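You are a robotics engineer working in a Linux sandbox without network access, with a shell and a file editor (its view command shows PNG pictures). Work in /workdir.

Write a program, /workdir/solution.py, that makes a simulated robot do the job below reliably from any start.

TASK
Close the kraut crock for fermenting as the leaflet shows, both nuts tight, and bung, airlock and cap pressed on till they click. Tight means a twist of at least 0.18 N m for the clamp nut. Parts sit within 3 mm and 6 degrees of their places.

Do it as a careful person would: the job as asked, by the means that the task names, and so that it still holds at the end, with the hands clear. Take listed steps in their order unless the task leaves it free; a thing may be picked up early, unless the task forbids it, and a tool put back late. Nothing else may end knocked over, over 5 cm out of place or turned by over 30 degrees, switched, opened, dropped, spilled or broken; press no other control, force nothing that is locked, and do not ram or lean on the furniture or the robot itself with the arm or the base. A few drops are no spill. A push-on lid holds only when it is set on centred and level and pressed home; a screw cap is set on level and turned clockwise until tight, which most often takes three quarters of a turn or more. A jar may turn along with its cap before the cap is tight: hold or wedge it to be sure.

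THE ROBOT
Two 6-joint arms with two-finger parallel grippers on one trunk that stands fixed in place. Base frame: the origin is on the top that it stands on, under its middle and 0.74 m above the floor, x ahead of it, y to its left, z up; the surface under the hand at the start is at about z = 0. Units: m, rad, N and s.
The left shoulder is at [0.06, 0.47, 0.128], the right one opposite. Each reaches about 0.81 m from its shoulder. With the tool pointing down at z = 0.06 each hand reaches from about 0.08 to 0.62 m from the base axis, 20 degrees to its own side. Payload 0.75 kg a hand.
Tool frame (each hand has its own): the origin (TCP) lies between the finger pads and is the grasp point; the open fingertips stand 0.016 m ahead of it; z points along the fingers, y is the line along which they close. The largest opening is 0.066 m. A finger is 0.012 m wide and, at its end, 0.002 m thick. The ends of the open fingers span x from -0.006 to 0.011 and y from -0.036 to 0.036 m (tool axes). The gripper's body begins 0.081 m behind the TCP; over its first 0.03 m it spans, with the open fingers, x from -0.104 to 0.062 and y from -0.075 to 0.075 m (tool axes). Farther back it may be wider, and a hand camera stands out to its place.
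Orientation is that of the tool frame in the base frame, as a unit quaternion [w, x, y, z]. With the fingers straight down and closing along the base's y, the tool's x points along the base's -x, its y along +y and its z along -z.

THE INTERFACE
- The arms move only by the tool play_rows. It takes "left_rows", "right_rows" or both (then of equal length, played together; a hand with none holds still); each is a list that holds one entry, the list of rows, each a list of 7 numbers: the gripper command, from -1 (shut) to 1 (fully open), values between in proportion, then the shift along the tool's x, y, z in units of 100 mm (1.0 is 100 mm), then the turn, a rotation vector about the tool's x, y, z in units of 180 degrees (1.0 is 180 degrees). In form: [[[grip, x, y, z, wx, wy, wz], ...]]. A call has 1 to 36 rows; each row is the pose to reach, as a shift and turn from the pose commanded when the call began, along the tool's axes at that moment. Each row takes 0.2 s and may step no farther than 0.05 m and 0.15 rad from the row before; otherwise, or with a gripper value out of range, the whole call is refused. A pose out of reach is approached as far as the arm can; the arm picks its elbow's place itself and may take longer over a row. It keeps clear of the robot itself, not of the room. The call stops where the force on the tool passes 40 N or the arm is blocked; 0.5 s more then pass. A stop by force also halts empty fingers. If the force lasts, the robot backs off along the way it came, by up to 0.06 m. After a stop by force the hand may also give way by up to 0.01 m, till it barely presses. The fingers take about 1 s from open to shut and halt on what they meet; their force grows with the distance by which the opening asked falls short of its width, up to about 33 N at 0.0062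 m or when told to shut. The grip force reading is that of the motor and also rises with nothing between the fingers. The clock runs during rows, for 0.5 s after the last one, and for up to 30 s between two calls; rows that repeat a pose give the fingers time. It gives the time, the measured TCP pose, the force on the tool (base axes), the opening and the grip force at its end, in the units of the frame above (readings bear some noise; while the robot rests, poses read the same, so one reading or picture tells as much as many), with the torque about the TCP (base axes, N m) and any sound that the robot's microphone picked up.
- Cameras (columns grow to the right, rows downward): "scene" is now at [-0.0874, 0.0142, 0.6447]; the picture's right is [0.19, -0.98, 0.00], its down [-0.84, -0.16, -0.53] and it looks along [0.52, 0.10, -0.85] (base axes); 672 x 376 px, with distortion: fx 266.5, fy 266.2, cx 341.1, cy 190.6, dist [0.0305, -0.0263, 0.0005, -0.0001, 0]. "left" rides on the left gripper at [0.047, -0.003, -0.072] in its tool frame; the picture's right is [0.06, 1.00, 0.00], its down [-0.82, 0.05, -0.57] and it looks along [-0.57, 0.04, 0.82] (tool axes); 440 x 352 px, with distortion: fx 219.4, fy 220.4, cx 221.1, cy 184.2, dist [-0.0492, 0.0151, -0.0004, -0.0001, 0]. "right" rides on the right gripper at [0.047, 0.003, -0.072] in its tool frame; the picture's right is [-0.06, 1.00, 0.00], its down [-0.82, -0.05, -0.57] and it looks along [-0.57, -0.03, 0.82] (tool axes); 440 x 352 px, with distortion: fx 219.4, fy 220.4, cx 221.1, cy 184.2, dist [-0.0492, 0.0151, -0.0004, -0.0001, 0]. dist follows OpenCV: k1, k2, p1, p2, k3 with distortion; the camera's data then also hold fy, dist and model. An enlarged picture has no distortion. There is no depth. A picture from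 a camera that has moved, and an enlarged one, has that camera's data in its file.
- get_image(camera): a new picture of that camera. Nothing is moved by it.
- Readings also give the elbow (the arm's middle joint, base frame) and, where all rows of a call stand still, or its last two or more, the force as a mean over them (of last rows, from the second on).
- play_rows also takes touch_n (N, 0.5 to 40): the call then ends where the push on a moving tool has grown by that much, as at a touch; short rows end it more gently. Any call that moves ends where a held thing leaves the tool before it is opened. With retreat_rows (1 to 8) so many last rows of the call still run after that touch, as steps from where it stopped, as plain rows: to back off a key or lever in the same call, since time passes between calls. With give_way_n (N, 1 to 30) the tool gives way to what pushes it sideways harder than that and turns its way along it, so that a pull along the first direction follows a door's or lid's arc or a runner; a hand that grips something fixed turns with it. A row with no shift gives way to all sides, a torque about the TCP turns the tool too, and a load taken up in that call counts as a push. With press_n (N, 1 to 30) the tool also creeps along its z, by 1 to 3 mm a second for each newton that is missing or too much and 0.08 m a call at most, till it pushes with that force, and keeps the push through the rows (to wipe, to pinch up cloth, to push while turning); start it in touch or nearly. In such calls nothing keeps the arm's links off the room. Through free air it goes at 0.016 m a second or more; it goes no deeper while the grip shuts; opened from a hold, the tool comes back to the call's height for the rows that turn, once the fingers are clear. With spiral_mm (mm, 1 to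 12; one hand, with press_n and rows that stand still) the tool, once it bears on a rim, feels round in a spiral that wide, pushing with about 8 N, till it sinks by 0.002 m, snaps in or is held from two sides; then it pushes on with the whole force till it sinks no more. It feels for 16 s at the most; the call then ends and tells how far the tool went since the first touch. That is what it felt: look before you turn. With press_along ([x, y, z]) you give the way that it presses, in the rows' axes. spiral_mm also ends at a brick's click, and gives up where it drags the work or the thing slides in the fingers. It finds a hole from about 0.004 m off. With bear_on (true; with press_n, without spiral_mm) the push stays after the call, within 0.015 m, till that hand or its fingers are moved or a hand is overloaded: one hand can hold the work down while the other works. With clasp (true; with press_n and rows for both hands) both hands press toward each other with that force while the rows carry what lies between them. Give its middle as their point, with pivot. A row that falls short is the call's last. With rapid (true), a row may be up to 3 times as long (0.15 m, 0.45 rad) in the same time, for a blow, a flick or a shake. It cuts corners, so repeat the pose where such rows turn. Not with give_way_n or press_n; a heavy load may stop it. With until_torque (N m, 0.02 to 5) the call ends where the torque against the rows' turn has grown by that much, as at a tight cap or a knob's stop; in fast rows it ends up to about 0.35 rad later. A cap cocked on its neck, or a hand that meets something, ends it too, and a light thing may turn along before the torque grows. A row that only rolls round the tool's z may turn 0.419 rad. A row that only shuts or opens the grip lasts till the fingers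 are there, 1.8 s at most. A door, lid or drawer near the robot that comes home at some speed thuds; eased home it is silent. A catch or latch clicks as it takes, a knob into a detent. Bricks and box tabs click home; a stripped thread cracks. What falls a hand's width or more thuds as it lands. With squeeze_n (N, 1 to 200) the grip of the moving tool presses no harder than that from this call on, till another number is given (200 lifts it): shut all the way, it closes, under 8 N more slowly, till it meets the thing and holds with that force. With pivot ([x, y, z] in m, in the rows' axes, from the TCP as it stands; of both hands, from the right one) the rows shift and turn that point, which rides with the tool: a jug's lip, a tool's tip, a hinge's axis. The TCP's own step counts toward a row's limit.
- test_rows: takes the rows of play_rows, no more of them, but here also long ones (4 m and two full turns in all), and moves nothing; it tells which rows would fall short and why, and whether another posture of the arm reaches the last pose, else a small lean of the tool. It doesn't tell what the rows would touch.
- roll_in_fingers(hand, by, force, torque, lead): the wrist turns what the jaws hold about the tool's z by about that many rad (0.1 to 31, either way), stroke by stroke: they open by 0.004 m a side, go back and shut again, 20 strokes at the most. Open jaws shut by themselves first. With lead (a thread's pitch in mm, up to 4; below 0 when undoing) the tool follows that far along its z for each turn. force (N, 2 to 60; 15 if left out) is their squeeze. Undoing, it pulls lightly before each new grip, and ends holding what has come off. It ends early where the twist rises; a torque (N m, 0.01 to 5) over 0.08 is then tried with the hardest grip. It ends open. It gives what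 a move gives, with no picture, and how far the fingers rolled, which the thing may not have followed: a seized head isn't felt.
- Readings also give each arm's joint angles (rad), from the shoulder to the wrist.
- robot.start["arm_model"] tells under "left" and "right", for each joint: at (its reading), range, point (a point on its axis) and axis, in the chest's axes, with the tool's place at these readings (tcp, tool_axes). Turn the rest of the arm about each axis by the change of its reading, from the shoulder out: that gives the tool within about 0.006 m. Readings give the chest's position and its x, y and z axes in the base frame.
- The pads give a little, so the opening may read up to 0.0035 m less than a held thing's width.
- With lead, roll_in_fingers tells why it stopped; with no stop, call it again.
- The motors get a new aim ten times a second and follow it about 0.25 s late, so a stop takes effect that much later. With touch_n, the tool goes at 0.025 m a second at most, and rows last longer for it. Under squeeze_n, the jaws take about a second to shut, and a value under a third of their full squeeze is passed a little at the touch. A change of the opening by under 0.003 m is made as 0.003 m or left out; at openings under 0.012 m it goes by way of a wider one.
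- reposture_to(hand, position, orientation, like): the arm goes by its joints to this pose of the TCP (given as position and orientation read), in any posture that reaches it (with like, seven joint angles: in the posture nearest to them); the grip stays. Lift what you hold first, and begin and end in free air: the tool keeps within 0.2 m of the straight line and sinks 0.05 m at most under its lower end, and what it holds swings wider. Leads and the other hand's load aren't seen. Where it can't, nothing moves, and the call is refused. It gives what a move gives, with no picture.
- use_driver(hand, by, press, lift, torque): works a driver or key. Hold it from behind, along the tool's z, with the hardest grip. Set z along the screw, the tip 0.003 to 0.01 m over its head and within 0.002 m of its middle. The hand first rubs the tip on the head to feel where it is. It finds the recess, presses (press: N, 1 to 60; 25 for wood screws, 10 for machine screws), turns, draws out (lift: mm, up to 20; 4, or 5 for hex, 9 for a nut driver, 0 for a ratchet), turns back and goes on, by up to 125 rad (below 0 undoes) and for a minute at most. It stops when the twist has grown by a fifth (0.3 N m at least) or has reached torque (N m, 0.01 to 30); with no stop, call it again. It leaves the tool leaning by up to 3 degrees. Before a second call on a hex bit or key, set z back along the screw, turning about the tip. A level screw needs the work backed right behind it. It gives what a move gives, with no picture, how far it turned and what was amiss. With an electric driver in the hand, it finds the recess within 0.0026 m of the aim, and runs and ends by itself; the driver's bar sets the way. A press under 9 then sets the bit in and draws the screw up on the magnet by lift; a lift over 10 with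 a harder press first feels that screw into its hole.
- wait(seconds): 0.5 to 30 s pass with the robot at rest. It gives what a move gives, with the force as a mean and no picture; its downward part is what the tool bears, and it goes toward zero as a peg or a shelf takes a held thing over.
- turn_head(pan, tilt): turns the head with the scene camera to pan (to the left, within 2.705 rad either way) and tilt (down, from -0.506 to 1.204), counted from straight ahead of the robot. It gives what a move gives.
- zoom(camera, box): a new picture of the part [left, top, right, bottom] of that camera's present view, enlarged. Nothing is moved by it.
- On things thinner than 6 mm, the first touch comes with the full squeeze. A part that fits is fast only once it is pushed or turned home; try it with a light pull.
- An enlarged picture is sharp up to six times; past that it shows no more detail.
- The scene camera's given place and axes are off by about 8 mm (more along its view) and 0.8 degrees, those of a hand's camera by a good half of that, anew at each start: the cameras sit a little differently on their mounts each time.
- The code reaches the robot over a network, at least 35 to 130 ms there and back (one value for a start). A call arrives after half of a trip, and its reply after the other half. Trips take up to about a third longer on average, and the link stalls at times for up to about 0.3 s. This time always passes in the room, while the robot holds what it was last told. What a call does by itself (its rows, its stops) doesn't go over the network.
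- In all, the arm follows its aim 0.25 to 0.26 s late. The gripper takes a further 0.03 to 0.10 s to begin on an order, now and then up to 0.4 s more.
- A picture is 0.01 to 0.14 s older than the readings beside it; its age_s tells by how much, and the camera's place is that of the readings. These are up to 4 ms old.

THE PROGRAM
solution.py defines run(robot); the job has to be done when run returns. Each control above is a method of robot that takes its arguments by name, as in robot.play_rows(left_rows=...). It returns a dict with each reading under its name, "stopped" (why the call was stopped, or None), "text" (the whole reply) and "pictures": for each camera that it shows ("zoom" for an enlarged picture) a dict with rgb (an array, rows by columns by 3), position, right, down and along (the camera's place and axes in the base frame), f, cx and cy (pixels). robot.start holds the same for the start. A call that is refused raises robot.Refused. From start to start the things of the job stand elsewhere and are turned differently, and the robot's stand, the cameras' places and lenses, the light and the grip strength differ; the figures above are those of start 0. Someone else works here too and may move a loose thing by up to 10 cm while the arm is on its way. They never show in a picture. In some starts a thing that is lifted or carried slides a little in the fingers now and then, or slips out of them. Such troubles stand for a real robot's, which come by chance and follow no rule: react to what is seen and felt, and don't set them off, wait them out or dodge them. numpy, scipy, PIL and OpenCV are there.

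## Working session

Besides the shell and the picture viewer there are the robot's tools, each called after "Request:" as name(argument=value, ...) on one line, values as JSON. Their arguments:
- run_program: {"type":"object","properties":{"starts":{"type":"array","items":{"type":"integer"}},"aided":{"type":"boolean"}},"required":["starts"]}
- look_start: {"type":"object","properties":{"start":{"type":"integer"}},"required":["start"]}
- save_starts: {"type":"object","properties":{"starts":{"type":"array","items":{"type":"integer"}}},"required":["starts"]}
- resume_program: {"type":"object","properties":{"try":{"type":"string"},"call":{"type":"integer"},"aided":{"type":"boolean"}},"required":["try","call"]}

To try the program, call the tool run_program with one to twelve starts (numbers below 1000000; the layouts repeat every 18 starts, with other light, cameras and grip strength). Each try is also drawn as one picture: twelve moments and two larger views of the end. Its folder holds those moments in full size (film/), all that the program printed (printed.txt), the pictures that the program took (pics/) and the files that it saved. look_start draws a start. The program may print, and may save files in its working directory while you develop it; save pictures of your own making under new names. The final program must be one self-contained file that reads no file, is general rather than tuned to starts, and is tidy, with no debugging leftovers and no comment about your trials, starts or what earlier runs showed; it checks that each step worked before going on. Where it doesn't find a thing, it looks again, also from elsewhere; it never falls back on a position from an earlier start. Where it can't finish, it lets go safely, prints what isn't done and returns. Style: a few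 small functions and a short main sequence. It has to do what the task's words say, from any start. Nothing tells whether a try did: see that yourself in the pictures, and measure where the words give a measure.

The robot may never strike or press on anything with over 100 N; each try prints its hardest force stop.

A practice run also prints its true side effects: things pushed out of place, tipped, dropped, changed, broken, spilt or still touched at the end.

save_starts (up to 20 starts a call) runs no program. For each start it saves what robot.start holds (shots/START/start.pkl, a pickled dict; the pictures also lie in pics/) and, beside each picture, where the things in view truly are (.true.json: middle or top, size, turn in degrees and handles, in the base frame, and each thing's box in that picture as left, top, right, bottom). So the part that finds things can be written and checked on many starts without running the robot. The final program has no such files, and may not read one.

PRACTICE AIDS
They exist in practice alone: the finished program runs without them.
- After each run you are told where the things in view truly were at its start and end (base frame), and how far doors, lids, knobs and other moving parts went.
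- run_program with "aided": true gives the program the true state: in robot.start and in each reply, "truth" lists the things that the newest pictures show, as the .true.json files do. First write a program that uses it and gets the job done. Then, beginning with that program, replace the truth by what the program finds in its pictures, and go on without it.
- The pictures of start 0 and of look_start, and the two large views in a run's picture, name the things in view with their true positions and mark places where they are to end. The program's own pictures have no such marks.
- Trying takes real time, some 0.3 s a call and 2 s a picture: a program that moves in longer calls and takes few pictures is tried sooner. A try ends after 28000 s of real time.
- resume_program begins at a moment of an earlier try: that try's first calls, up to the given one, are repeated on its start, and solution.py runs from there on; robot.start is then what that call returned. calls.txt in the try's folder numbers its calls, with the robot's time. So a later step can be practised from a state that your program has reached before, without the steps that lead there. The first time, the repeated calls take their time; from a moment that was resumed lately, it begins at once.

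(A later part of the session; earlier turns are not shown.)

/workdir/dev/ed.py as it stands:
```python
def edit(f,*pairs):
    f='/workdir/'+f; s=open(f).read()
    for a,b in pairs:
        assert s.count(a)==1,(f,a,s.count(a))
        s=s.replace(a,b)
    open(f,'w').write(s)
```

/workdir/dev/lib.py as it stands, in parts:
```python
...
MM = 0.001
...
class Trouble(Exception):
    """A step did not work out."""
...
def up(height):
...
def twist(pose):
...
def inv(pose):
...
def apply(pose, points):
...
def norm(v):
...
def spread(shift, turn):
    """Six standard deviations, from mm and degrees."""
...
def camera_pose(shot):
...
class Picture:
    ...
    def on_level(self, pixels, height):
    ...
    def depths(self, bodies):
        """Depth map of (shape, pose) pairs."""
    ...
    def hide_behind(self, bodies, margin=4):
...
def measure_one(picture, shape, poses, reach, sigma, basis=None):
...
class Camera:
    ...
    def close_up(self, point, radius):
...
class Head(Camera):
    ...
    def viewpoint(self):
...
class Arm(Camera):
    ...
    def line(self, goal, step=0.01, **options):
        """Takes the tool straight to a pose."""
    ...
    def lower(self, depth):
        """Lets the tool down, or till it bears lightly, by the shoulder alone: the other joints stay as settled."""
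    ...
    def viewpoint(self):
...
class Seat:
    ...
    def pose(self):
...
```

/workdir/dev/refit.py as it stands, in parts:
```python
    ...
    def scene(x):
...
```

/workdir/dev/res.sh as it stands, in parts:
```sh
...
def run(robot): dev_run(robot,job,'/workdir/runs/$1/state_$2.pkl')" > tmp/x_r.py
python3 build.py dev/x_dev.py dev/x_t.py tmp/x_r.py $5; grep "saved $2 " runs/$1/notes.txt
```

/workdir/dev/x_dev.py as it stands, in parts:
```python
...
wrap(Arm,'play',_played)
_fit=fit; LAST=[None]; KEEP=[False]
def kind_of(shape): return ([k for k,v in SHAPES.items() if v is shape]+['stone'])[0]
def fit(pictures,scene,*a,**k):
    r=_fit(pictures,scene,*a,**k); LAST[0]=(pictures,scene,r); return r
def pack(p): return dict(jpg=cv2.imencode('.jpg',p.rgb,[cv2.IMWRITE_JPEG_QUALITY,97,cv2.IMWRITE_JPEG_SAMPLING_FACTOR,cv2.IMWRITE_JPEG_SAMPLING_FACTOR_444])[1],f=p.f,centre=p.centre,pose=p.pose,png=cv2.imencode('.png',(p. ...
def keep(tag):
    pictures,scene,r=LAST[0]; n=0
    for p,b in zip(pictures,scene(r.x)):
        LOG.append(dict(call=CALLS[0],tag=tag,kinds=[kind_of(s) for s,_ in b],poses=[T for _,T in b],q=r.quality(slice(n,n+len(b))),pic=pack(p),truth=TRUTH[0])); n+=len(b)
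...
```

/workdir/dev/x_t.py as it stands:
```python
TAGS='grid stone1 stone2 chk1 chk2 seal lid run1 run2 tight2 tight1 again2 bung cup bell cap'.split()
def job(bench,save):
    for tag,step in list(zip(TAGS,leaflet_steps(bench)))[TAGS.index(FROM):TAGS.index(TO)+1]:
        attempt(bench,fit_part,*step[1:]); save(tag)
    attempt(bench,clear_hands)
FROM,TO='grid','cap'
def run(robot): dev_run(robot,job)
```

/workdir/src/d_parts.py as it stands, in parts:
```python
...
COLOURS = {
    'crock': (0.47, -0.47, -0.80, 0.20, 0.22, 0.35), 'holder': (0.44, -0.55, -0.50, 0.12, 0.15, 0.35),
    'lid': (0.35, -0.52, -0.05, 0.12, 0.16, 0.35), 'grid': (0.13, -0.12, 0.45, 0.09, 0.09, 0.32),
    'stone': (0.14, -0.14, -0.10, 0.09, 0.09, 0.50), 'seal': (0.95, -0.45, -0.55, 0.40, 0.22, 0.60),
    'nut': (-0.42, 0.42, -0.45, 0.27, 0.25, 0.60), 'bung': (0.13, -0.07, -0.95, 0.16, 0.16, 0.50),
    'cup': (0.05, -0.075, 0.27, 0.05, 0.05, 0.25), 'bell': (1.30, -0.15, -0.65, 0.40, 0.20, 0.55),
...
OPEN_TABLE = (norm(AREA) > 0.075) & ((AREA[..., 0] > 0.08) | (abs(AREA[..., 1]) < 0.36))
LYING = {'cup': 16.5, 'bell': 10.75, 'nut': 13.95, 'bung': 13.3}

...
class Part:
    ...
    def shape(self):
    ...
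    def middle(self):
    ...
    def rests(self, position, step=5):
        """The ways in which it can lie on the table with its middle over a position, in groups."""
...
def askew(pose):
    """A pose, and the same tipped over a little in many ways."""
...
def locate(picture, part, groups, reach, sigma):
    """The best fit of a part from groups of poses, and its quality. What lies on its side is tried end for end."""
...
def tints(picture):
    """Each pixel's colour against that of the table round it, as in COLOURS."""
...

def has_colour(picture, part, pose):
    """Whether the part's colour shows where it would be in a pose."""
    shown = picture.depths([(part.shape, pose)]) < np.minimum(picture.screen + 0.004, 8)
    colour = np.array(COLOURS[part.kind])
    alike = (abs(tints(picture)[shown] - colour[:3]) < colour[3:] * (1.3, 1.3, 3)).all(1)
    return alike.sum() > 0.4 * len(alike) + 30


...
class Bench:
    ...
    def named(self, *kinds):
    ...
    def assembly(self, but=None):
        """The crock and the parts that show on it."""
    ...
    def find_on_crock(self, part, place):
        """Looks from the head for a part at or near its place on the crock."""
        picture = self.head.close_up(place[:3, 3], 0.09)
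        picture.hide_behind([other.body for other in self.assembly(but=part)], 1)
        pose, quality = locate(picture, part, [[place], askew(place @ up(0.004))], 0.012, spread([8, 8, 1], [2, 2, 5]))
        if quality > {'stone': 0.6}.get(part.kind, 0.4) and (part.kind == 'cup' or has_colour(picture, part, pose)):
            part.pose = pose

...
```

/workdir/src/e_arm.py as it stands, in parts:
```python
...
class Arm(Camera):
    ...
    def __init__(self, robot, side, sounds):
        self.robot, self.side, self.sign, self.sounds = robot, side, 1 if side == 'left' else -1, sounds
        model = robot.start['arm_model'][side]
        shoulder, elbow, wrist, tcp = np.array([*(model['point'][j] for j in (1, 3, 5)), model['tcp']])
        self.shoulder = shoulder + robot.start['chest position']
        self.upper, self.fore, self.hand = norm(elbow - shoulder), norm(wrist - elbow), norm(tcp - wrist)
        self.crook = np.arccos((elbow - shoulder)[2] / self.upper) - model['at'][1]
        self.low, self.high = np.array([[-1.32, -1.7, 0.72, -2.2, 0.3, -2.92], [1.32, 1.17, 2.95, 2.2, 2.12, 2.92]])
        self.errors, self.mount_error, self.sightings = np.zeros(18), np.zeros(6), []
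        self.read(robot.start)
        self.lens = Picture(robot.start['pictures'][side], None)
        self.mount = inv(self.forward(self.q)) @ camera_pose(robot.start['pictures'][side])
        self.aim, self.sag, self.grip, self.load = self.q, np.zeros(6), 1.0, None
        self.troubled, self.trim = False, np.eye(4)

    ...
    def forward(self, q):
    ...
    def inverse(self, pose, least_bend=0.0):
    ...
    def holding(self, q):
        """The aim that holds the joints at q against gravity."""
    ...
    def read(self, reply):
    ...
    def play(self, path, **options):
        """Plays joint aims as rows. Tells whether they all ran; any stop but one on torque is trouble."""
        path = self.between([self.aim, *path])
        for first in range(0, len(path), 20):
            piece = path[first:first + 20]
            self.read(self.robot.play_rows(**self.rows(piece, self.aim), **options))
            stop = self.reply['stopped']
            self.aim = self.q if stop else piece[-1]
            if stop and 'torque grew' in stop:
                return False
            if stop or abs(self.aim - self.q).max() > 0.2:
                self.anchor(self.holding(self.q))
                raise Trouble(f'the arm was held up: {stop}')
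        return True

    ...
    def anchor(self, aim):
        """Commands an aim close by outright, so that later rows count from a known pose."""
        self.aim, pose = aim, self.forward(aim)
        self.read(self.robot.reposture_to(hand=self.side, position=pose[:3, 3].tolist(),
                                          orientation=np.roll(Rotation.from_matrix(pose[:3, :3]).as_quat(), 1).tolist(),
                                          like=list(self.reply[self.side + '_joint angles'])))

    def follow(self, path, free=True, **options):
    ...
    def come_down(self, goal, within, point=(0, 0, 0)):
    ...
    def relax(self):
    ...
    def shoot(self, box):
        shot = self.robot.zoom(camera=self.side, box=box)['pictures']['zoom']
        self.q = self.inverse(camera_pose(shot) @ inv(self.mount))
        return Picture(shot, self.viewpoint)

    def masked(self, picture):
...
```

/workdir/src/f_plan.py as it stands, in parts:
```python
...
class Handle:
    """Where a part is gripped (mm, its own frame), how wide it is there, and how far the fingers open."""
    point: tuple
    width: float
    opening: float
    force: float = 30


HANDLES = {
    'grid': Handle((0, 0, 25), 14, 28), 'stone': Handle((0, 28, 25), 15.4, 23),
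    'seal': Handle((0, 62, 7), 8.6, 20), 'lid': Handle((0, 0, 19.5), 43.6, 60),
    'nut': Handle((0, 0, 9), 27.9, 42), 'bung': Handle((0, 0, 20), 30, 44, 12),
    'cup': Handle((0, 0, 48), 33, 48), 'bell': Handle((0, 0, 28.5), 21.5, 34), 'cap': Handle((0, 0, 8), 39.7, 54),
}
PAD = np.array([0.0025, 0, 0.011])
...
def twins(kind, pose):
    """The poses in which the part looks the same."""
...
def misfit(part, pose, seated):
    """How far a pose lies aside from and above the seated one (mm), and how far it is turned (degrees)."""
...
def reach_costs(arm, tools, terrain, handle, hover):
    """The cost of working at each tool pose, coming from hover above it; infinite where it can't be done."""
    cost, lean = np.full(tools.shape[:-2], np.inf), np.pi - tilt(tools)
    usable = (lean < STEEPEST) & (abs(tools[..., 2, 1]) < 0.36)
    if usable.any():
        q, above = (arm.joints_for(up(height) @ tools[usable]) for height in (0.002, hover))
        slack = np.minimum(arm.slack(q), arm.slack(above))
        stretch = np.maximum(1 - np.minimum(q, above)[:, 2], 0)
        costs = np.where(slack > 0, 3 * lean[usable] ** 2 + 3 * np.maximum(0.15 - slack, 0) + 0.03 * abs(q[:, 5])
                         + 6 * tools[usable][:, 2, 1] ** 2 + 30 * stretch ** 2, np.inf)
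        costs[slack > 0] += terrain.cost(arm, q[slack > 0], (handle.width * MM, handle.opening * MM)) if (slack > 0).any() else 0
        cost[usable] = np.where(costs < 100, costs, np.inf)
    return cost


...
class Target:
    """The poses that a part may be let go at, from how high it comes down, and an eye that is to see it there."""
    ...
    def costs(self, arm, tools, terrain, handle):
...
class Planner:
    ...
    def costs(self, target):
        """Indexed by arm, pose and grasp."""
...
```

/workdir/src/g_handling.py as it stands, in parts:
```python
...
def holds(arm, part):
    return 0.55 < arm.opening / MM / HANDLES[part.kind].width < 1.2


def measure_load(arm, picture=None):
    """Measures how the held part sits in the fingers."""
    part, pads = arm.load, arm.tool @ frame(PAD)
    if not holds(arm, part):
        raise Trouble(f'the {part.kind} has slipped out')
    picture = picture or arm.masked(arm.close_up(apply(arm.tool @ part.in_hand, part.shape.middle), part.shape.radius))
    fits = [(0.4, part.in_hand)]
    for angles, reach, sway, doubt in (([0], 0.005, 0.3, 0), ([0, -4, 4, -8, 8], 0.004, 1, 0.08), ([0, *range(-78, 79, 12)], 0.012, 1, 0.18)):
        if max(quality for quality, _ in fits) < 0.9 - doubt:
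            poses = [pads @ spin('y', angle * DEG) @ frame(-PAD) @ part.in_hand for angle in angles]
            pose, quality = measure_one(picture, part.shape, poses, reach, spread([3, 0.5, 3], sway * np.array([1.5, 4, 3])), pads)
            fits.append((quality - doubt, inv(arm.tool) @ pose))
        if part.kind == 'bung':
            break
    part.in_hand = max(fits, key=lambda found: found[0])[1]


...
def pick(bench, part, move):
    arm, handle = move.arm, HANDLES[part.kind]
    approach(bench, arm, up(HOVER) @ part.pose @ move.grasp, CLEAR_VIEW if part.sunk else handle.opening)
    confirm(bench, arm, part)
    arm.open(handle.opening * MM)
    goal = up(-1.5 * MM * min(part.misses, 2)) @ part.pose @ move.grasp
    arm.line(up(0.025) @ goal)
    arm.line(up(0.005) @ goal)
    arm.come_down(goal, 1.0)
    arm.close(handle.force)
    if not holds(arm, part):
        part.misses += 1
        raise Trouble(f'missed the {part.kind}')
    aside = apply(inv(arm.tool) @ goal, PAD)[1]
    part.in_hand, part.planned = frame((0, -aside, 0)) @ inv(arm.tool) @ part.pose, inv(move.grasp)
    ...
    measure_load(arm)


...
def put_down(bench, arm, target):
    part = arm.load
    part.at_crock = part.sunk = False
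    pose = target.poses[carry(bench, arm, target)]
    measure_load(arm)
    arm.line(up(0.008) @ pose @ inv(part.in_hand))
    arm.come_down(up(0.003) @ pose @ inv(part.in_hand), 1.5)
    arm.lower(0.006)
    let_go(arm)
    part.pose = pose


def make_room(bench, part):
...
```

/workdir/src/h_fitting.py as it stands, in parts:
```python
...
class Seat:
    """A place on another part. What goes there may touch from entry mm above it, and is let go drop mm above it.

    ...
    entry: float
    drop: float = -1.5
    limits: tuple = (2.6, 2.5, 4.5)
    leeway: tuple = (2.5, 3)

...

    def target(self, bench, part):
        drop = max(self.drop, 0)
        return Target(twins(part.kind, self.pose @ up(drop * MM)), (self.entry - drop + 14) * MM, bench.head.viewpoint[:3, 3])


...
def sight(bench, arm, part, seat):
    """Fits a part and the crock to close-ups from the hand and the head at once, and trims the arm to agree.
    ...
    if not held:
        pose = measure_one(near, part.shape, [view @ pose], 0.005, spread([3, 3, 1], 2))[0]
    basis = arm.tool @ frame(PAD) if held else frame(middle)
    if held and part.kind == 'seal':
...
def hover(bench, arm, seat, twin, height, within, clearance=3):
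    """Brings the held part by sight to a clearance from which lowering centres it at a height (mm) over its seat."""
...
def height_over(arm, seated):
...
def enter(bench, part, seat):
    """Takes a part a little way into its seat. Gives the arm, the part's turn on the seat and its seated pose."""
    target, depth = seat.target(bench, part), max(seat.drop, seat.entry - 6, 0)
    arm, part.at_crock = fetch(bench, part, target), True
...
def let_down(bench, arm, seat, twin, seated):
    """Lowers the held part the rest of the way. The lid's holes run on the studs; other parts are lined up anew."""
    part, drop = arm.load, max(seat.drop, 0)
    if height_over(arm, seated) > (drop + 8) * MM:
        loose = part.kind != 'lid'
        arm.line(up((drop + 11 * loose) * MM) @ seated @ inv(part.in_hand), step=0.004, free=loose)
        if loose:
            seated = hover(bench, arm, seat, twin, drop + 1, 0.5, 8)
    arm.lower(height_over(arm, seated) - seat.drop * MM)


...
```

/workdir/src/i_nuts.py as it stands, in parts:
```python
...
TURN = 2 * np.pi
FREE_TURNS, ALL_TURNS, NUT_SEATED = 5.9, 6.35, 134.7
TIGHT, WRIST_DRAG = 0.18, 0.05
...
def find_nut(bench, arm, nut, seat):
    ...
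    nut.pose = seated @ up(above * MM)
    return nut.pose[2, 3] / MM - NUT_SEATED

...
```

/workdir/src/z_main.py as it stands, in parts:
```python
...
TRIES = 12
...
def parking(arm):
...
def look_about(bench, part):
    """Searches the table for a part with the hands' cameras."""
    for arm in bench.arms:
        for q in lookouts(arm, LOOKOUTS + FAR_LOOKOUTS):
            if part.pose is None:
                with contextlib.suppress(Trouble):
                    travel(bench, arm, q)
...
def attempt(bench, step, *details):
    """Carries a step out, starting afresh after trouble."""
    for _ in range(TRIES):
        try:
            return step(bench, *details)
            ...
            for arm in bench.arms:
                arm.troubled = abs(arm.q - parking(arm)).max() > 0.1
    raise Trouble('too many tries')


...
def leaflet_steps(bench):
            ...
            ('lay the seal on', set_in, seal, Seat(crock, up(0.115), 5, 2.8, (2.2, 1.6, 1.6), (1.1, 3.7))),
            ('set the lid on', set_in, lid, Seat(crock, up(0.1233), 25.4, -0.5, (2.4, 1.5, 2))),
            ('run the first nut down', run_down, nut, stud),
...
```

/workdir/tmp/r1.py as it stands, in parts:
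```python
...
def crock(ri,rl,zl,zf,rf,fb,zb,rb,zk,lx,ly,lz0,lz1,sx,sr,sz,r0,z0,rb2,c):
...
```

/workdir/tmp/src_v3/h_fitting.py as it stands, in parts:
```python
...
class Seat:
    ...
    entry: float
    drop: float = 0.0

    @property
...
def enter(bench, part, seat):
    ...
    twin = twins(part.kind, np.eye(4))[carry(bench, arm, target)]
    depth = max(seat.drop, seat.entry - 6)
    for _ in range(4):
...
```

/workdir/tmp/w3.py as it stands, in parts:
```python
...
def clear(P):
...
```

```bash
cd /workdir
python3 - <<'E'
import sys; sys.path.insert(0,'dev')
from ed import edit
edit('src/e_arm.py',
("""        shot = self.robot.zoom(camera=self.side, box=box)['pictures']['zoom']
        self.q = self.inverse(camera_pose(shot) @ inv(self.mount))
        return Picture(shot, self.viewpoint)
""","""        return Picture(self.robot.zoom(camera=self.side, box=box)['pictures']['zoom'], self.viewpoint)
"""),
("self.troubled, self.trim = False, np.eye(4)","self.troubled, self.failures, self.trim = False, [], np.eye(4)"),
("""            if stop or abs(self.aim - self.q).max() > 0.2:
                self.anchor(self.holding(self.q))
                raise Trouble(f'the arm was held up: {stop}')
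""","""            if stop or abs(self.aim - self.q).max() > 0.2 or "robot's body" in self.reply['text']:
                self.anchor(self.holding(self.q))
                raise Trouble(f'the arm was held up: {stop or "it fell short"}')
"""),
("""        self.aim, pose = aim, self.forward(aim)
        self.read(self.robot.reposture_to(hand=self.side, position=pose[:3, 3].tolist(),
                                          orientation=np.roll(Rotation.from_matrix(pose[:3, :3]).as_quat(), 1).tolist(),
                                          like=list(self.reply[self.side + '_joint angles'])))
""","""        pose = self.forward(aim)
        with contextlib.suppress(self.robot.Refused):
            self.read(self.robot.reposture_to(hand=self.side, position=pose[:3, 3].tolist(),
                                              orientation=np.roll(Rotation.from_matrix(pose[:3, :3]).as_quat(), 1).tolist(),
                                              like=list(self.reply[self.side + '_joint angles'])))
            self.aim = aim
"""))
edit('src/f_plan.py',
("""        costs[slack > 0] += terrain""","""        for failure in arm.failures:
            costs += 2 * np.exp(-norm(twist(inv(failure) @ tools[usable]) / spread(70, 30)) ** 2)
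        costs[slack > 0] += terrain"""),
('''"""The cost of working at each tool pose, coming from hover above it; infinite where it can't be done."""''',
'''"""The cost of working at each tool pose, coming from hover above it; infinite where it can't be done.

    Poses like those in which the present step has already failed cost more.
    """'''))
edit('src/g_handling.py',
("""    arm.come_down(goal, 1.0)
    arm.close""","""    arm.come_down(goal, 1.0)
    arm.relax()
    arm.close"""),
("0.55 < arm.opening / MM / HANDLES[part.kind].width < 1.2","HANDLES[part.kind].least < arm.opening / MM < 1.2 * HANDLES[part.kind].width"))
E
grep -h "picked" runs/03[4-8]_start*/notes.txt | awk '{k=$3; w=$10; if(!(k in lo)||w<lo[k])lo[k]=w; if(w>hi[k])hi[k]=w; a[k]=a[k]" "w} END{for(k in lo)print k,lo[k],hi[k]}'; for k in stone grid nut bung cup bell cap seal lid; do echo $k $(grep -h "picked $k" runs/03[4-8]_start*/notes.txt | awk '{print int($10)}' | sort -n | uniq -c | awk '{printf "%s:%s ",$2,$1}'); done
```

```text
bung 26.0 26.8
grid 12.3 12.6
bell 20.8 21.1
cap 38.6 39.1
nut 26.2 26.9
lid 42.9 43.4
stone 10.6 15.0
cup 31.5 32.2
seal 7.0 8.3
stone 10:1 14:112 15:2
grid 12:40
nut 26:51
bung 26:29
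cup 31:27 32:2
bell 20:12 21:14
cap 38:24 39:3
seal 7:26 8:7
lid 42:4 43:29
```

```bash
cd /workdir && python3 - <<'E'
import sys; sys.path.insert(0,'dev')
from ed import edit
edit('src/f_plan.py',
("how wide it is there, and how far","how wide it reads there, and how far"),
("""    'grid': Handle((0, 0, 25), 14, 28), 'stone': Handle((0, 28, 25), 15.4, 23),
    'seal': Handle((0, 62, 7), 8.6, 20), 'lid': Handle((0, 0, 19.5), 43.6, 60),
    'nut': Handle((0, 0, 9), 27.9, 42), 'bung': Handle((0, 0, 20), 30, 44, 12),
    'cup': Handle((0, 0, 48), 33, 48), 'bell': Handle((0, 0, 28.5), 21.5, 34), 'cap': Handle((0, 0, 8), 39.7, 54),
""","""    'grid': Handle((0, 0, 25), 12.6, 28), 'stone': Handle((0, 28, 25), 14.9, 23),
    'seal': Handle((0, 62, 7), 7.8, 20), 'lid': Handle((0, 0, 19.5), 43.1, 60),
    'nut': Handle((0, 0, 9), 26.7, 42), 'bung': Handle((0, 0, 20), 26.6, 44, 12),
    'cup': Handle((0, 0, 48), 31.9, 48), 'bell': Handle((0, 0, 28.5), 21, 34), 'cap': Handle((0, 0, 8), 38.9, 54),
"""))
edit('src/g_handling.py',
("HANDLES[part.kind].least < arm.opening / MM < 1.2 * HANDLES[part.kind].width","0.55 < arm.opening / MM / HANDLES[part.kind].width < 1.3"),
("""    if not holds(arm, part):
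        part.misses += 1""","""    if abs(arm.opening / MM - handle.width) > 2 + part.misses / 2:
        part.misses += 1"""))
edit('src/z_main.py',
("""    for _ in range(TRIES):
        try:""","""    for arm in bench.arms:
        arm.failures.clear()
    for _ in range(TRIES):
        try:"""),
("""                arm.troubled = abs(arm.q - parking(arm)).max() > 0.1
""","""                arm.troubled = abs(arm.q - parking(arm)).max() > 0.1
                arm.failures += [arm.tool] * int(arm.troubled)
"""),
("Seat(crock, up(0.1233), 25.4, -0.5, (2.4, 1.5, 2))","Seat(crock, up(0.1233), 25.4, 0, (2.4, 1.5, 2))"))
edit('src/h_fitting.py',
("    drop: float = -1.5\n","    drop: float = 0\n"),
("""        drop = max(self.drop, 0)
        return Target(twins(part.kind, self.pose @ up(drop * MM)), (self.entry - drop + 14) * MM, bench.head.viewpoint[:3, 3])
""","""        poses = twins(part.kind, self.pose @ up(self.drop * MM))
        return Target(poses, (self.entry - self.drop + 14) * MM, bench.head.viewpoint[:3, 3])
"""),
("max(seat.drop, seat.entry - 6, 0)","max(seat.drop, seat.entry - 6)"),
("""    part, drop = arm.load, max(seat.drop, 0)
    if height_over(arm, seated) > (drop + 8) * MM:
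        loose = part.kind != 'lid'
        arm.line(up((drop + 11 * loose) * MM) @ seated @ inv(part.in_hand), step=0.004, free=loose)
        if loose:
            seated = hover(bench, arm, seat, twin, drop + 1, 0.5, 8)
    arm.lower(height_over(arm, seated) - seat.drop * MM)
""","""    part = arm.load
    loose = part.kind in ('grid', 'stone')
    if loose or part.kind == 'lid':
        arm.line(up(0.011 * loose) @ seated @ inv(part.in_hand), step=0.004, free=loose)
    for _ in range(4):
        if loose:
            seated = hover(bench, arm, seat, twin, 0.5, 0.5, 6)
        arm.lower(height_over(arm, seated) - seat.drop * MM)
        if not loose or misfit(part, *sight(bench, arm, part, seat))[0] < 1.2:
            return
"""),
("""        pose = measure_one(near, part.shape, [view @ pose], 0.005, spread([3, 3, 1], 2))[0]
""","""        pose = measure_one(near, part.shape, [view @ pose], 0.008 if part.sunk else 0.005, spread([3, 3, 1], 2))[0]
"""))
edit('src/d_parts.py',
('''        """Looks from the head for a part at or near its place on the crock."""
        picture = self.head.close_up(place[:3, 3], 0.09)
        picture.hide_behind([other.body for other in self.assembly(but=part)], 1)
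        pose, quality = locate(picture, part, [[place], askew(place @ up(0.004))], 0.012, spread([8, 8, 1], [2, 2, 5]))
''','''        """Looks from the head for a part at or near its place on the crock, or where its colour shows on the lid."""
        picture, (lid,) = self.head.close_up(apply(self.crock.pose, np.array([0, 0, 0.14])), 0.11), self.named('lid')
        picture.hide_behind([other.body for other in self.assembly(but=part)], 1)
        groups = [[place], askew(place @ up(0.004))]
        if lid.fitted:
            on_lid = abs(picture.depths([lid.body]) - picture.screen) < 0.003
            patch = cv2.blur(np.float32(coloured(picture, part) & on_lid), (15, 15))
            spot = picture.on_level(np.array(cv2.minMaxLoc(patch)[3], float), LID_TOP + part.shape.middle[2])
            groups += [up(LID_TOP) @ poses for poses in part.rests(spot)] * int(patch.max() > 0.7)
        pose, quality = locate(picture, part, groups, 0.012, spread([8, 8, 1], [2, 2, 5]))
'''),
('''def has_colour(picture, part, pose):
    """Whether the part's colour shows where it would be in a pose."""
    shown = picture.depths([(part.shape, pose)]) < np.minimum(picture.screen + 0.004, 8)
    colour = np.array(COLOURS[part.kind])
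    alike = (abs(tints(picture)[shown] - colour[:3]) < colour[3:] * (1.3, 1.3, 3)).all(1)
''','''def coloured(picture, part):
    """The pixels that have the part's colour, in light or shade."""
    colour = np.array(COLOURS[part.kind])
    return (abs(tints(picture) - colour[:3]) < colour[3:] * (1.3, 1.3, 3)).all(2)


def has_colour(picture, part, pose):
    """Whether the part's colour shows where it would be in a pose."""
    alike = coloured(picture, part)[picture.depths([(part.shape, pose)]) < np.minimum(picture.screen + 0.004, 8)]
'''),
("LYING = {","LID_TOP = 0.1347\nLYING = {"))
edit('src/i_nuts.py',
("FREE_TURNS, ALL_TURNS, NUT_SEATED = 5.9, 6.35, 134.7","FREE_TURNS, ALL_TURNS = 5.9, 6.35"),
("return nut.pose[2, 3] / MM - NUT_SEATED","return (nut.pose[2, 3] - LID_TOP) / MM"))
E
cat dev/ed.py; grep -n "NUT_SEATED" src/*.py dev/*.py
```

```text
def edit(f,*pairs):
    f='/workdir/'+f; s=open(f).read()
    for a,b in pairs:
        assert s.count(a)==1,(f,a,s.count(a))
        s=s.replace(a,b)
    open(f,'w').write(s)
dev/lib.py:1581:FREE_TURNS, ALL_TURNS, NUT_SEATED = 5.9, 6.35, 134.7
dev/lib.py:1630:    return nut.pose[2, 3] / MM - NUT_SEATED
```

```bash
cd /workdir && python3 - <<'E'
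import sys; sys.path.insert(0,'dev')
from ed import edit
edit('src/d_parts.py',
("on_lid = abs(picture.depths([lid.body]) - picture.screen) < 0.003","on_lid = picture.depths([lid.body]) < np.minimum(picture.screen + 0.003, 8)"))
edit('dev/x_dev.py',
("""_fit=fit; LAST""","""_fit=fit; LAST"""),
("""    r=_fit(pictures,scene,*a,**k); LAST[0]=(pictures,scene,r); return r""","""    r=_fit(pictures,scene,*a,**k); LAST[0]=(pictures,scene(r.x),r); return r"""),
("for p,b in zip(pictures,scene(r.x)):","for p,b in zip(pictures,scene):"))
E
echo "FROM,TO='grid','chk2'" > tmp/x_s.py; python3 build.py dev/x_dev.py dev/x_t.py tmp/x_s.py && python3 -c "import sys; sys.path.insert(0,'dev'); import lib"
```

```text
(no output)
```

Request:
run_program(starts=[39,41,20,33,27,40,35,67], aided=true)

```text
start 39: the program ran to its end; ended at 543 s after 366 calls; force stops 0; side effects: none; picture: runs/039_start39/film.png
truly, at the start (base frame, m): kraut crock middle [0.403, 0.069, 0.075], turned -97.0 degrees; pressing grid middle [0.195, 0.205, 0.019], turned 172.0 degrees; weight stone middle [0.527, 0.113, 0.016], turned 83.0 degrees; weight stone middle [0.228, 0.357, 0.016], turned 69.0 degrees; rubber seal middle [0.476, 0.409, 0.004], turned -87.0 degrees; crock lid middle [0.434, -0.217, 0.013], turned 85.0 degrees; airlock bell middle [0.154, -0.252, 0.015], turned -23.0 degrees; clamp nut middle [0.088, -0.082, 0.008], turned -64.0 degrees; clamp nut middle [0.244, -0.011, 0.008], turned -121.0 degrees; rubber bung middle [0.248, -0.343, 0.012], turned 110.0 degrees; airlock cup middle [0.157, -0.074, 0.017], turned -136.0 degrees; dust cap middle [0.249, -0.227, 0.006], turned -59.0 degrees; airlock holder middle [0.285, -0.12, 0.012], turned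 -90.0 degrees; kraut crock leaflet middle [0.681, 0.006, 0.133], turned -92.0 degrees
truly, at the end (base frame, m): kraut crock middle [0.403, 0.069, 0.075], turned -97.0 degrees; pressing grid middle [0.404, 0.067, 0.094], turned 164.0 degrees; weight stone middle [0.431, 0.065, 0.094], turned -97.0 degrees; weight stone middle [0.375, 0.071, 0.094], turned 83.0 degrees; rubber seal middle [0.476, 0.409, 0.004], turned -87.0 degrees; crock lid middle [0.434, -0.217, 0.013], turned 85.0 degrees; airlock bell middle [0.154, -0.252, 0.015], turned -23.0 degrees; clamp nut middle [0.088, -0.082, 0.008], turned -64.0 degrees; clamp nut middle [0.244, -0.011, 0.008], turned -121.0 degrees; rubber bung middle [0.248, -0.343, 0.012], turned 110.0 degrees; airlock cup middle [0.157, -0.074, 0.017], turned -136.0 degrees; dust cap middle [0.249, -0.227, 0.006], turned -59.0 degrees; airlock holder middle [0.285, -0.12, 0.012], turned -90.0 degrees

start 41: the program ran to its end; ended at 592 s after 385 calls; force stops 0; side effects: none; picture: runs/039_start41/film.png
truly, at the start (base frame, m): kraut crock middle [0.448, -0.029, 0.075], turned -152.0 degrees; pressing grid middle [0.196, 0.306, 0.019], turned -97.0 degrees; weight stone middle [0.247, 0.157, 0.016], turned 174.0 degrees; weight stone middle [0.511, 0.144, 0.016], turned -24.0 degrees; rubber seal middle [0.509, 0.304, 0.004], turned -89.0 degrees; crock lid middle [0.463, -0.34, 0.013], turned 81.0 degrees; airlock bell middle [0.23, -0.459, 0.015], turned -45.0 degrees; clamp nut middle [0.288, -0.129, 0.008], turned 90.0 degrees; clamp nut middle [0.274, -0.049, 0.008], turned -69.0 degrees; rubber bung middle [0.208, -0.235, 0.012], turned -151.0 degrees; airlock cup middle [0.363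, -0.183, 0.017], turned 113.0 degrees; dust cap middle [0.142, -0.296, 0.006], turned 150.0 degrees; airlock holder middle [0.285, -0.22, 0.012], turned -90.0 degrees; kraut crock leaflet middle [0.691, -0.022, 0.133], turned -87.0 degrees
truly, at the end (base frame, m): kraut crock middle [0.448, -0.029, 0.075], turned -152.0 degrees; pressing grid middle [0.448, -0.03, 0.094], turned -59.0 degrees; weight stone middle [0.433, -0.004, 0.094], turned 29.0 degrees; weight stone middle [0.463, -0.054, 0.094], turned -151.0 degrees; rubber seal middle [0.509, 0.304, 0.004], turned -89.0 degrees; crock lid middle [0.463, -0.34, 0.013], turned 81.0 degrees; airlock bell middle [0.23, -0.459, 0.015], turned -45.0 degrees; clamp nut middle [0.288, -0.129, 0.008], turned 90.0 degrees; clamp nut middle [0.274, -0.049, 0.008], turned -69.0 degrees; rubber bung middle [0.208, -0.235, 0.012], turned -151.0 degrees; airlock cup middle [0.363, -0.183, 0.017], turned 113.0 degrees; dust cap middle [0.142, -0.296, 0.006], turned 150.0 degrees; airlock holder middle [0.285, -0.22, 0.012], turned -90.0 degrees

start 20: the program ran to its end; ended at 481 s after 301 calls; force stops 0; side effects: none; picture: runs/039_start20/film.png
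truly, at the start (base frame, m): kraut crock middle [0.365, 0.05, 0.075], turned -90.0 degrees; pressing grid middle [0.107, 0.156, 0.019], turned 27.0 degrees; weight stone middle [0.409, 0.253, 0.016], turned -79.0 degrees; weight stone middle [0.306, 0.223, 0.016], turned -101.0 degrees; rubber seal middle [0.479, 0.481, 0.004], turned 24.0 degrees; crock lid middle [0.466, -0.273, 0.013], turned -108.0 degrees; airlock bell middle [0.188, -0.074, 0.015], turned 55.0 degrees; clamp nut middle [0.554, 0.221, 0.008], turned -30.0 degrees; clamp nut middle [0.476, 0.164, 0.008], turned 98.0 degrees; rubber bung middle [0.33, -0.249, 0.012], turned 12.0 degrees; airlock cup middle [0.527, -0.106, 0.017], turned 140.0 degrees; dust cap middle [0.282, -0.421, 0.006], turned 138.0 degrees; airlock holder middle [0.285, -0.12, 0.012], turned -90.0 degrees; kraut crock leaflet middle [0.694, 0.05, 0.133], turned -90.0 degrees
truly, at the end (base frame, m): kraut crock middle [0.365, 0.05, 0.075], turned -90.0 degrees; pressing grid middle [0.365, 0.05, 0.094], turned 86.0 degrees; weight stone middle [0.335, 0.05, 0.094], turned 89.0 degrees; weight stone middle [0.395, 0.049, 0.094], turned -91.0 degrees; rubber seal middle [0.479, 0.481, 0.004], turned 24.0 degrees; crock lid middle [0.466, -0.273, 0.013], turned -108.0 degrees; airlock bell middle [0.188, -0.074, 0.015], turned 55.0 degrees; clamp nut middle [0.554, 0.221, 0.008], turned -30.0 degrees; clamp nut middle [0.476, 0.164, 0.008], turned 98.0 degrees; rubber bung middle [0.33, -0.249, 0.012], turned 12.0 degrees; airlock cup middle [0.527, -0.106, 0.017], turned 140.0 degrees; dust cap middle [0.282, -0.421, 0.006], turned 138.0 degrees; airlock holder middle [0.285, -0.12, 0.012], turned -90.0 degrees

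start 33: the program ran to its end; ended at 934 s after 592 calls; force stops 0; side effects: none; picture: runs/039_start33/film.png
truly, at the start (base frame, m): kraut crock middle [0.381, -0.014, 0.075], turned -97.0 degrees; pressing grid middle [0.136, 0.048, 0.019], turned 15.0 degrees; weight stone middle [0.353, 0.156, 0.016], turned 83.0 degrees; weight stone middle [0.504, 0.159, 0.016], turned 49.0 degrees; rubber seal middle [0.424, 0.361, 0.004], turned -63.0 degrees; crock lid middle [0.482, -0.233, 0.013], turned 89.0 degrees; airlock bell middle [0.097, -0.239, 0.015], turned 100.0 degrees; clamp nut middle [0.257, -0.105, 0.008], turned -55.0 degrees; clamp nut middle [0.11, -0.291, 0.008], turned 43.0 degrees; rubber bung middle [0.242, -0.012, 0.012], turned 0.0 degrees; airlock cup middle [0.422, -0.432, 0.017], turned -150.0 degrees; dust cap middle [0.263, -0.346, 0.006], turned -122.0 degrees; airlock holder middle [0.285, -0.22, 0.012], turned -90.0 degrees; kraut crock leaflet middle [0.701, -0.04, 0.133], turned -90.0 degrees
truly, at the end (base frame, m): kraut crock middle [0.381, -0.014, 0.075], turned -97.0 degrees; pressing grid middle [0.381, -0.016, 0.094], turned 116.0 degrees; weight stone middle [0.41, -0.018, 0.094], turned -96.0 degrees; weight stone middle [0.351, -0.01, 0.094], turned 82.0 degrees; rubber seal middle [0.424, 0.361, 0.004], turned -63.0 degrees; crock lid middle [0.482, -0.233, 0.013], turned 89.0 degrees; airlock bell middle [0.097, -0.239, 0.015], turned 100.0 degrees; clamp nut middle [0.257, -0.105, 0.008], turned -55.0 degrees; clamp nut middle [0.11, -0.291, 0.008], turned 43.0 degrees; rubber bung middle [0.242, -0.012, 0.012], turned 0.0 degrees; airlock cup middle [0.422, -0.432, 0.017], turned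 -150.0 degrees; dust cap middle [0.263, -0.346, 0.006], turned -122.0 degrees; airlock holder middle [0.285, -0.22, 0.012], turned -90.0 degrees

start 27: the program ran to its end; ended at 472 s after 291 calls; force stops 0; side effects: none; picture: runs/039_start27/film.png
truly, at the start (base frame, m): kraut crock middle [0.377, 0.075, 0.075], turned -95.0 degrees; pressing grid middle [0.143, 0.203, 0.019], turned -21.0 degrees; weight stone middle [0.524, 0.157, 0.016], turned 152.0 degrees; weight stone middle [0.516, 0.273, 0.016], turned 169.0 degrees; rubber seal middle [0.478, 0.458, 0.004], turned 78.0 degrees; crock lid middle [0.474, -0.182, 0.013], turned 101.0 degrees; airlock bell middle [0.306, -0.235, 0.015], turned 72.0 degrees; clamp nut middle [0.411, 0.229, 0.008], turned -89.0 degrees; clamp nut middle [0.211, -0.04, 0.008], turned -169.0 degrees; rubber bung middle [0.521, 0.031, 0.012], turned 47.0 degrees; airlock cup middle [0.162, -0.336, 0.017], turned -154.0 degrees; dust cap middle [0.168, -0.162, 0.006], turned -66.0 degrees; airlock holder middle [0.285, -0.12, 0.012], turned -90.0 degrees; kraut crock leaflet middle [0.694, 0.05, 0.133], turned -90.0 degrees
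truly, at the end (base frame, m): kraut crock middle [0.377, 0.075, 0.075], turned -95.0 degrees; pressing grid middle [0.378, 0.074, 0.094], turned -6.0 degrees; weight stone middle [0.407, 0.072, 0.094], turned -95.0 degrees; weight stone middle [0.35, 0.078, 0.094], turned 85.0 degrees; rubber seal middle [0.478, 0.458, 0.004], turned 78.0 degrees; crock lid middle [0.474, -0.182, 0.013], turned 101.0 degrees; airlock bell middle [0.306, -0.235, 0.015], turned 72.0 degrees; clamp nut middle [0.411, 0.229, 0.008], turned -89.0 degrees; clamp nut middle [0.211, -0.04, 0.008], turned -169.0 degrees; rubber bung middle [0.521, 0.031, 0.012], turned 47.0 degrees; airlock cup middle [0.162, -0.336, 0.017], turned -154.0 degrees; dust cap middle [0.168, -0.162, 0.006], turned -66.0 degrees; airlock holder middle [0.285, -0.12, 0.012], turned -90.0 degrees

start 40: the program ran to its end; ended at 501 s after 339 calls; force stops 0; side effects: none; picture: runs/039_start40/film.png
truly, at the start (base frame, m): kraut crock middle [0.329, 0.05, 0.075], turned 158.0 degrees; pressing grid middle [0.234, 0.246, 0.019], turned 35.0 degrees; weight stone middle [0.454, 0.256, 0.016], turned 120.0 degrees; weight stone middle [0.502, 0.06, 0.016], turned -87.0 degrees; rubber seal middle [0.273, 0.46, 0.004], turned 23.0 degrees; crock lid middle [0.431, -0.269, 0.013], turned -85.0 degrees; airlock bell middle [0.505, -0.039, 0.015], turned -140.0 degrees; clamp nut middle [0.126, -0.105, 0.008], turned -167.0 degrees; clamp nut middle [0.139, -0.169, 0.008], turned -48.0 degrees; rubber bung middle [0.403, -0.085, 0.012], turned -113.0 degrees; airlock cup middle [0.23, -0.425, 0.017], turned 87.0 degrees; dust cap middle [0.198, -0.296, 0.006], turned -91.0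 degrees; airlock holder middle [0.235, -0.17, 0.012], turned -90.0 degrees; kraut crock leaflet middle [0.644, 0.0, 0.133], turned -90.0 degrees
truly, at the end (base frame, m): kraut crock middle [0.329, 0.05, 0.075], turned 158.0 degrees; pressing grid middle [0.33, 0.05, 0.094], turned 34.0 degrees; weight stone middle [0.319, 0.022, 0.094], turned 157.0 degrees; weight stone middle [0.341, 0.078, 0.094], turned -22.0 degrees; rubber seal middle [0.273, 0.46, 0.004], turned 23.0 degrees; crock lid middle [0.431, -0.269, 0.013], turned -85.0 degrees; airlock bell middle [0.505, -0.039, 0.015], turned -140.0 degrees; clamp nut middle [0.126, -0.105, 0.008], turned -167.0 degrees; clamp nut middle [0.139, -0.169, 0.008], turned -48.0 degrees; rubber bung middle [0.403, -0.085, 0.012], turned -113.0 degrees; airlock cup middle [0.23, -0.425, 0.017], turned 87.0 degrees; dust cap middle [0.198, -0.296, 0.006], turned -91.0 degrees; airlock holder middle [0.235, -0.17, 0.012], turned -90.0 degrees

start 35: the program ran to its end; ended at 541 s after 332 calls; force stops 0; side effects: none; picture: runs/039_start35/film.png
truly, at the start (base frame, m): kraut crock middle [0.316, 0.018, 0.075], turned -88.0 degrees; pressing grid middle [0.16, 0.068, 0.019], turned 104.0 degrees; weight stone middle [0.163, 0.331, 0.016], turned 140.0 degrees; weight stone middle [0.469, 0.154, 0.016], turned 51.0 degrees; rubber seal middle [0.441, 0.334, 0.004], turned -132.0 degrees; crock lid middle [0.412, -0.282, 0.013], turned 169.0 degrees; airlock bell middle [0.489, -0.041, 0.015], turned 92.0 degrees; clamp nut middle [0.158, -0.109, 0.008], turned 108.0 degrees; clamp nut middle [0.25, -0.273, 0.008], turned 26.0 degrees; rubber bung middle [0.375, -0.135,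 0.012], turned 33.0 degrees; airlock cup middle [0.139, -0.367, 0.017], turned 3.0 degrees; dust cap middle [0.403, -0.428, 0.006], turned -130.0 degrees; kraut crock leaflet middle [0.639, -0.043, 0.133], turned -90.0 degrees; airlock holder middle [0.235, -0.17, 0.012], turned -90.0 degrees
truly, at the end (base frame, m): kraut crock middle [0.317, 0.018, 0.075], turned -88.0 degrees; pressing grid middle [0.317, 0.017, 0.094], turned 147.0 degrees; weight stone middle [0.347, 0.018, 0.094], turned -87.0 degrees; weight stone middle [0.289, 0.015, 0.094], turned 92.0 degrees; rubber seal middle [0.441, 0.334, 0.004], turned -132.0 degrees; crock lid middle [0.412, -0.282, 0.013], turned 169.0 degrees; airlock bell middle [0.489, -0.041, 0.015], turned 92.0 degrees; clamp nut middle [0.158, -0.109, 0.008], turned 108.0 degrees; clamp nut middle [0.25, -0.273, 0.008], turned 26.0 degrees; rubber bung middle [0.375, -0.135, 0.012], turned 33.0 degrees; airlock cup middle [0.139, -0.367, 0.017], turned 3.0 degrees; dust cap middle [0.403, -0.428, 0.006], turned -130.0 degrees; airlock holder middle [0.235, -0.17, 0.012], turned -90.0 degrees

start 67: the program ran to its end; ended at 512 s after 327 calls; force stops 0; side effects: none; picture: runs/039_start67/film.png
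truly, at the start (base frame, m): kraut crock middle [0.398, 0.043, 0.075], turned -90.0 degrees; pressing grid middle [0.193, 0.149, 0.019], turned -138.0 degrees; weight stone middle [0.484, 0.233, 0.016], turned 121.0 degrees; weight stone middle [0.456, 0.367, 0.016], turned 156.0 degrees; rubber seal middle [0.268, 0.396, 0.004], turned -8.0 degrees; crock lid middle [0.446, -0.178, 0.013], turned 86.0 degrees; airlock bell middle [0.29, -0.281, 0.015], turned 18.0 degrees; clamp nut middle [0.503, 0.04, 0.008], turned 16.0 degrees; clamp nut middle [0.095, -0.01, 0.008], turned -75.0 degrees; rubber bung middle [0.54, 0.059, 0.012], turned 168.0 degrees; airlock cup middle [0.153, -0.155, 0.017], turned 8.0 degrees; dust cap middle [0.208, -0.325, 0.006], turned 140.0 degrees; airlock holder middle [0.285, -0.12, 0.012], turned -90.0 degrees; kraut crock leaflet middle [0.693, 0.006, 0.133], turned -91.0 degrees
truly, at the end (base frame, m): kraut crock middle [0.398, 0.043, 0.075], turned -90.0 degrees; pressing grid middle [0.398, 0.042, 0.094], turned -107.0 degrees; weight stone middle [0.369, 0.042, 0.094], turned 89.0 degrees; weight stone middle [0.426, 0.043, 0.094], turned -90.0 degrees; rubber seal middle [0.268, 0.396, 0.004], turned -8.0 degrees; crock lid middle [0.446, -0.178, 0.013], turned 86.0 degrees; airlock bell middle [0.29, -0.281, 0.015], turned 18.0 degrees; clamp nut middle [0.095, -0.01, 0.008], turned -75.0 degrees; rubber bung middle [0.54, 0.059, 0.012], turned 168.0 degrees; airlock cup middle [0.153, -0.155, 0.017], turned 8.0 degrees; dust cap middle [0.208, -0.325, 0.006], turned 140.0 degrees; airlock holder middle [0.285, -0.12, 0.012], turned -90.0 degrees
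```

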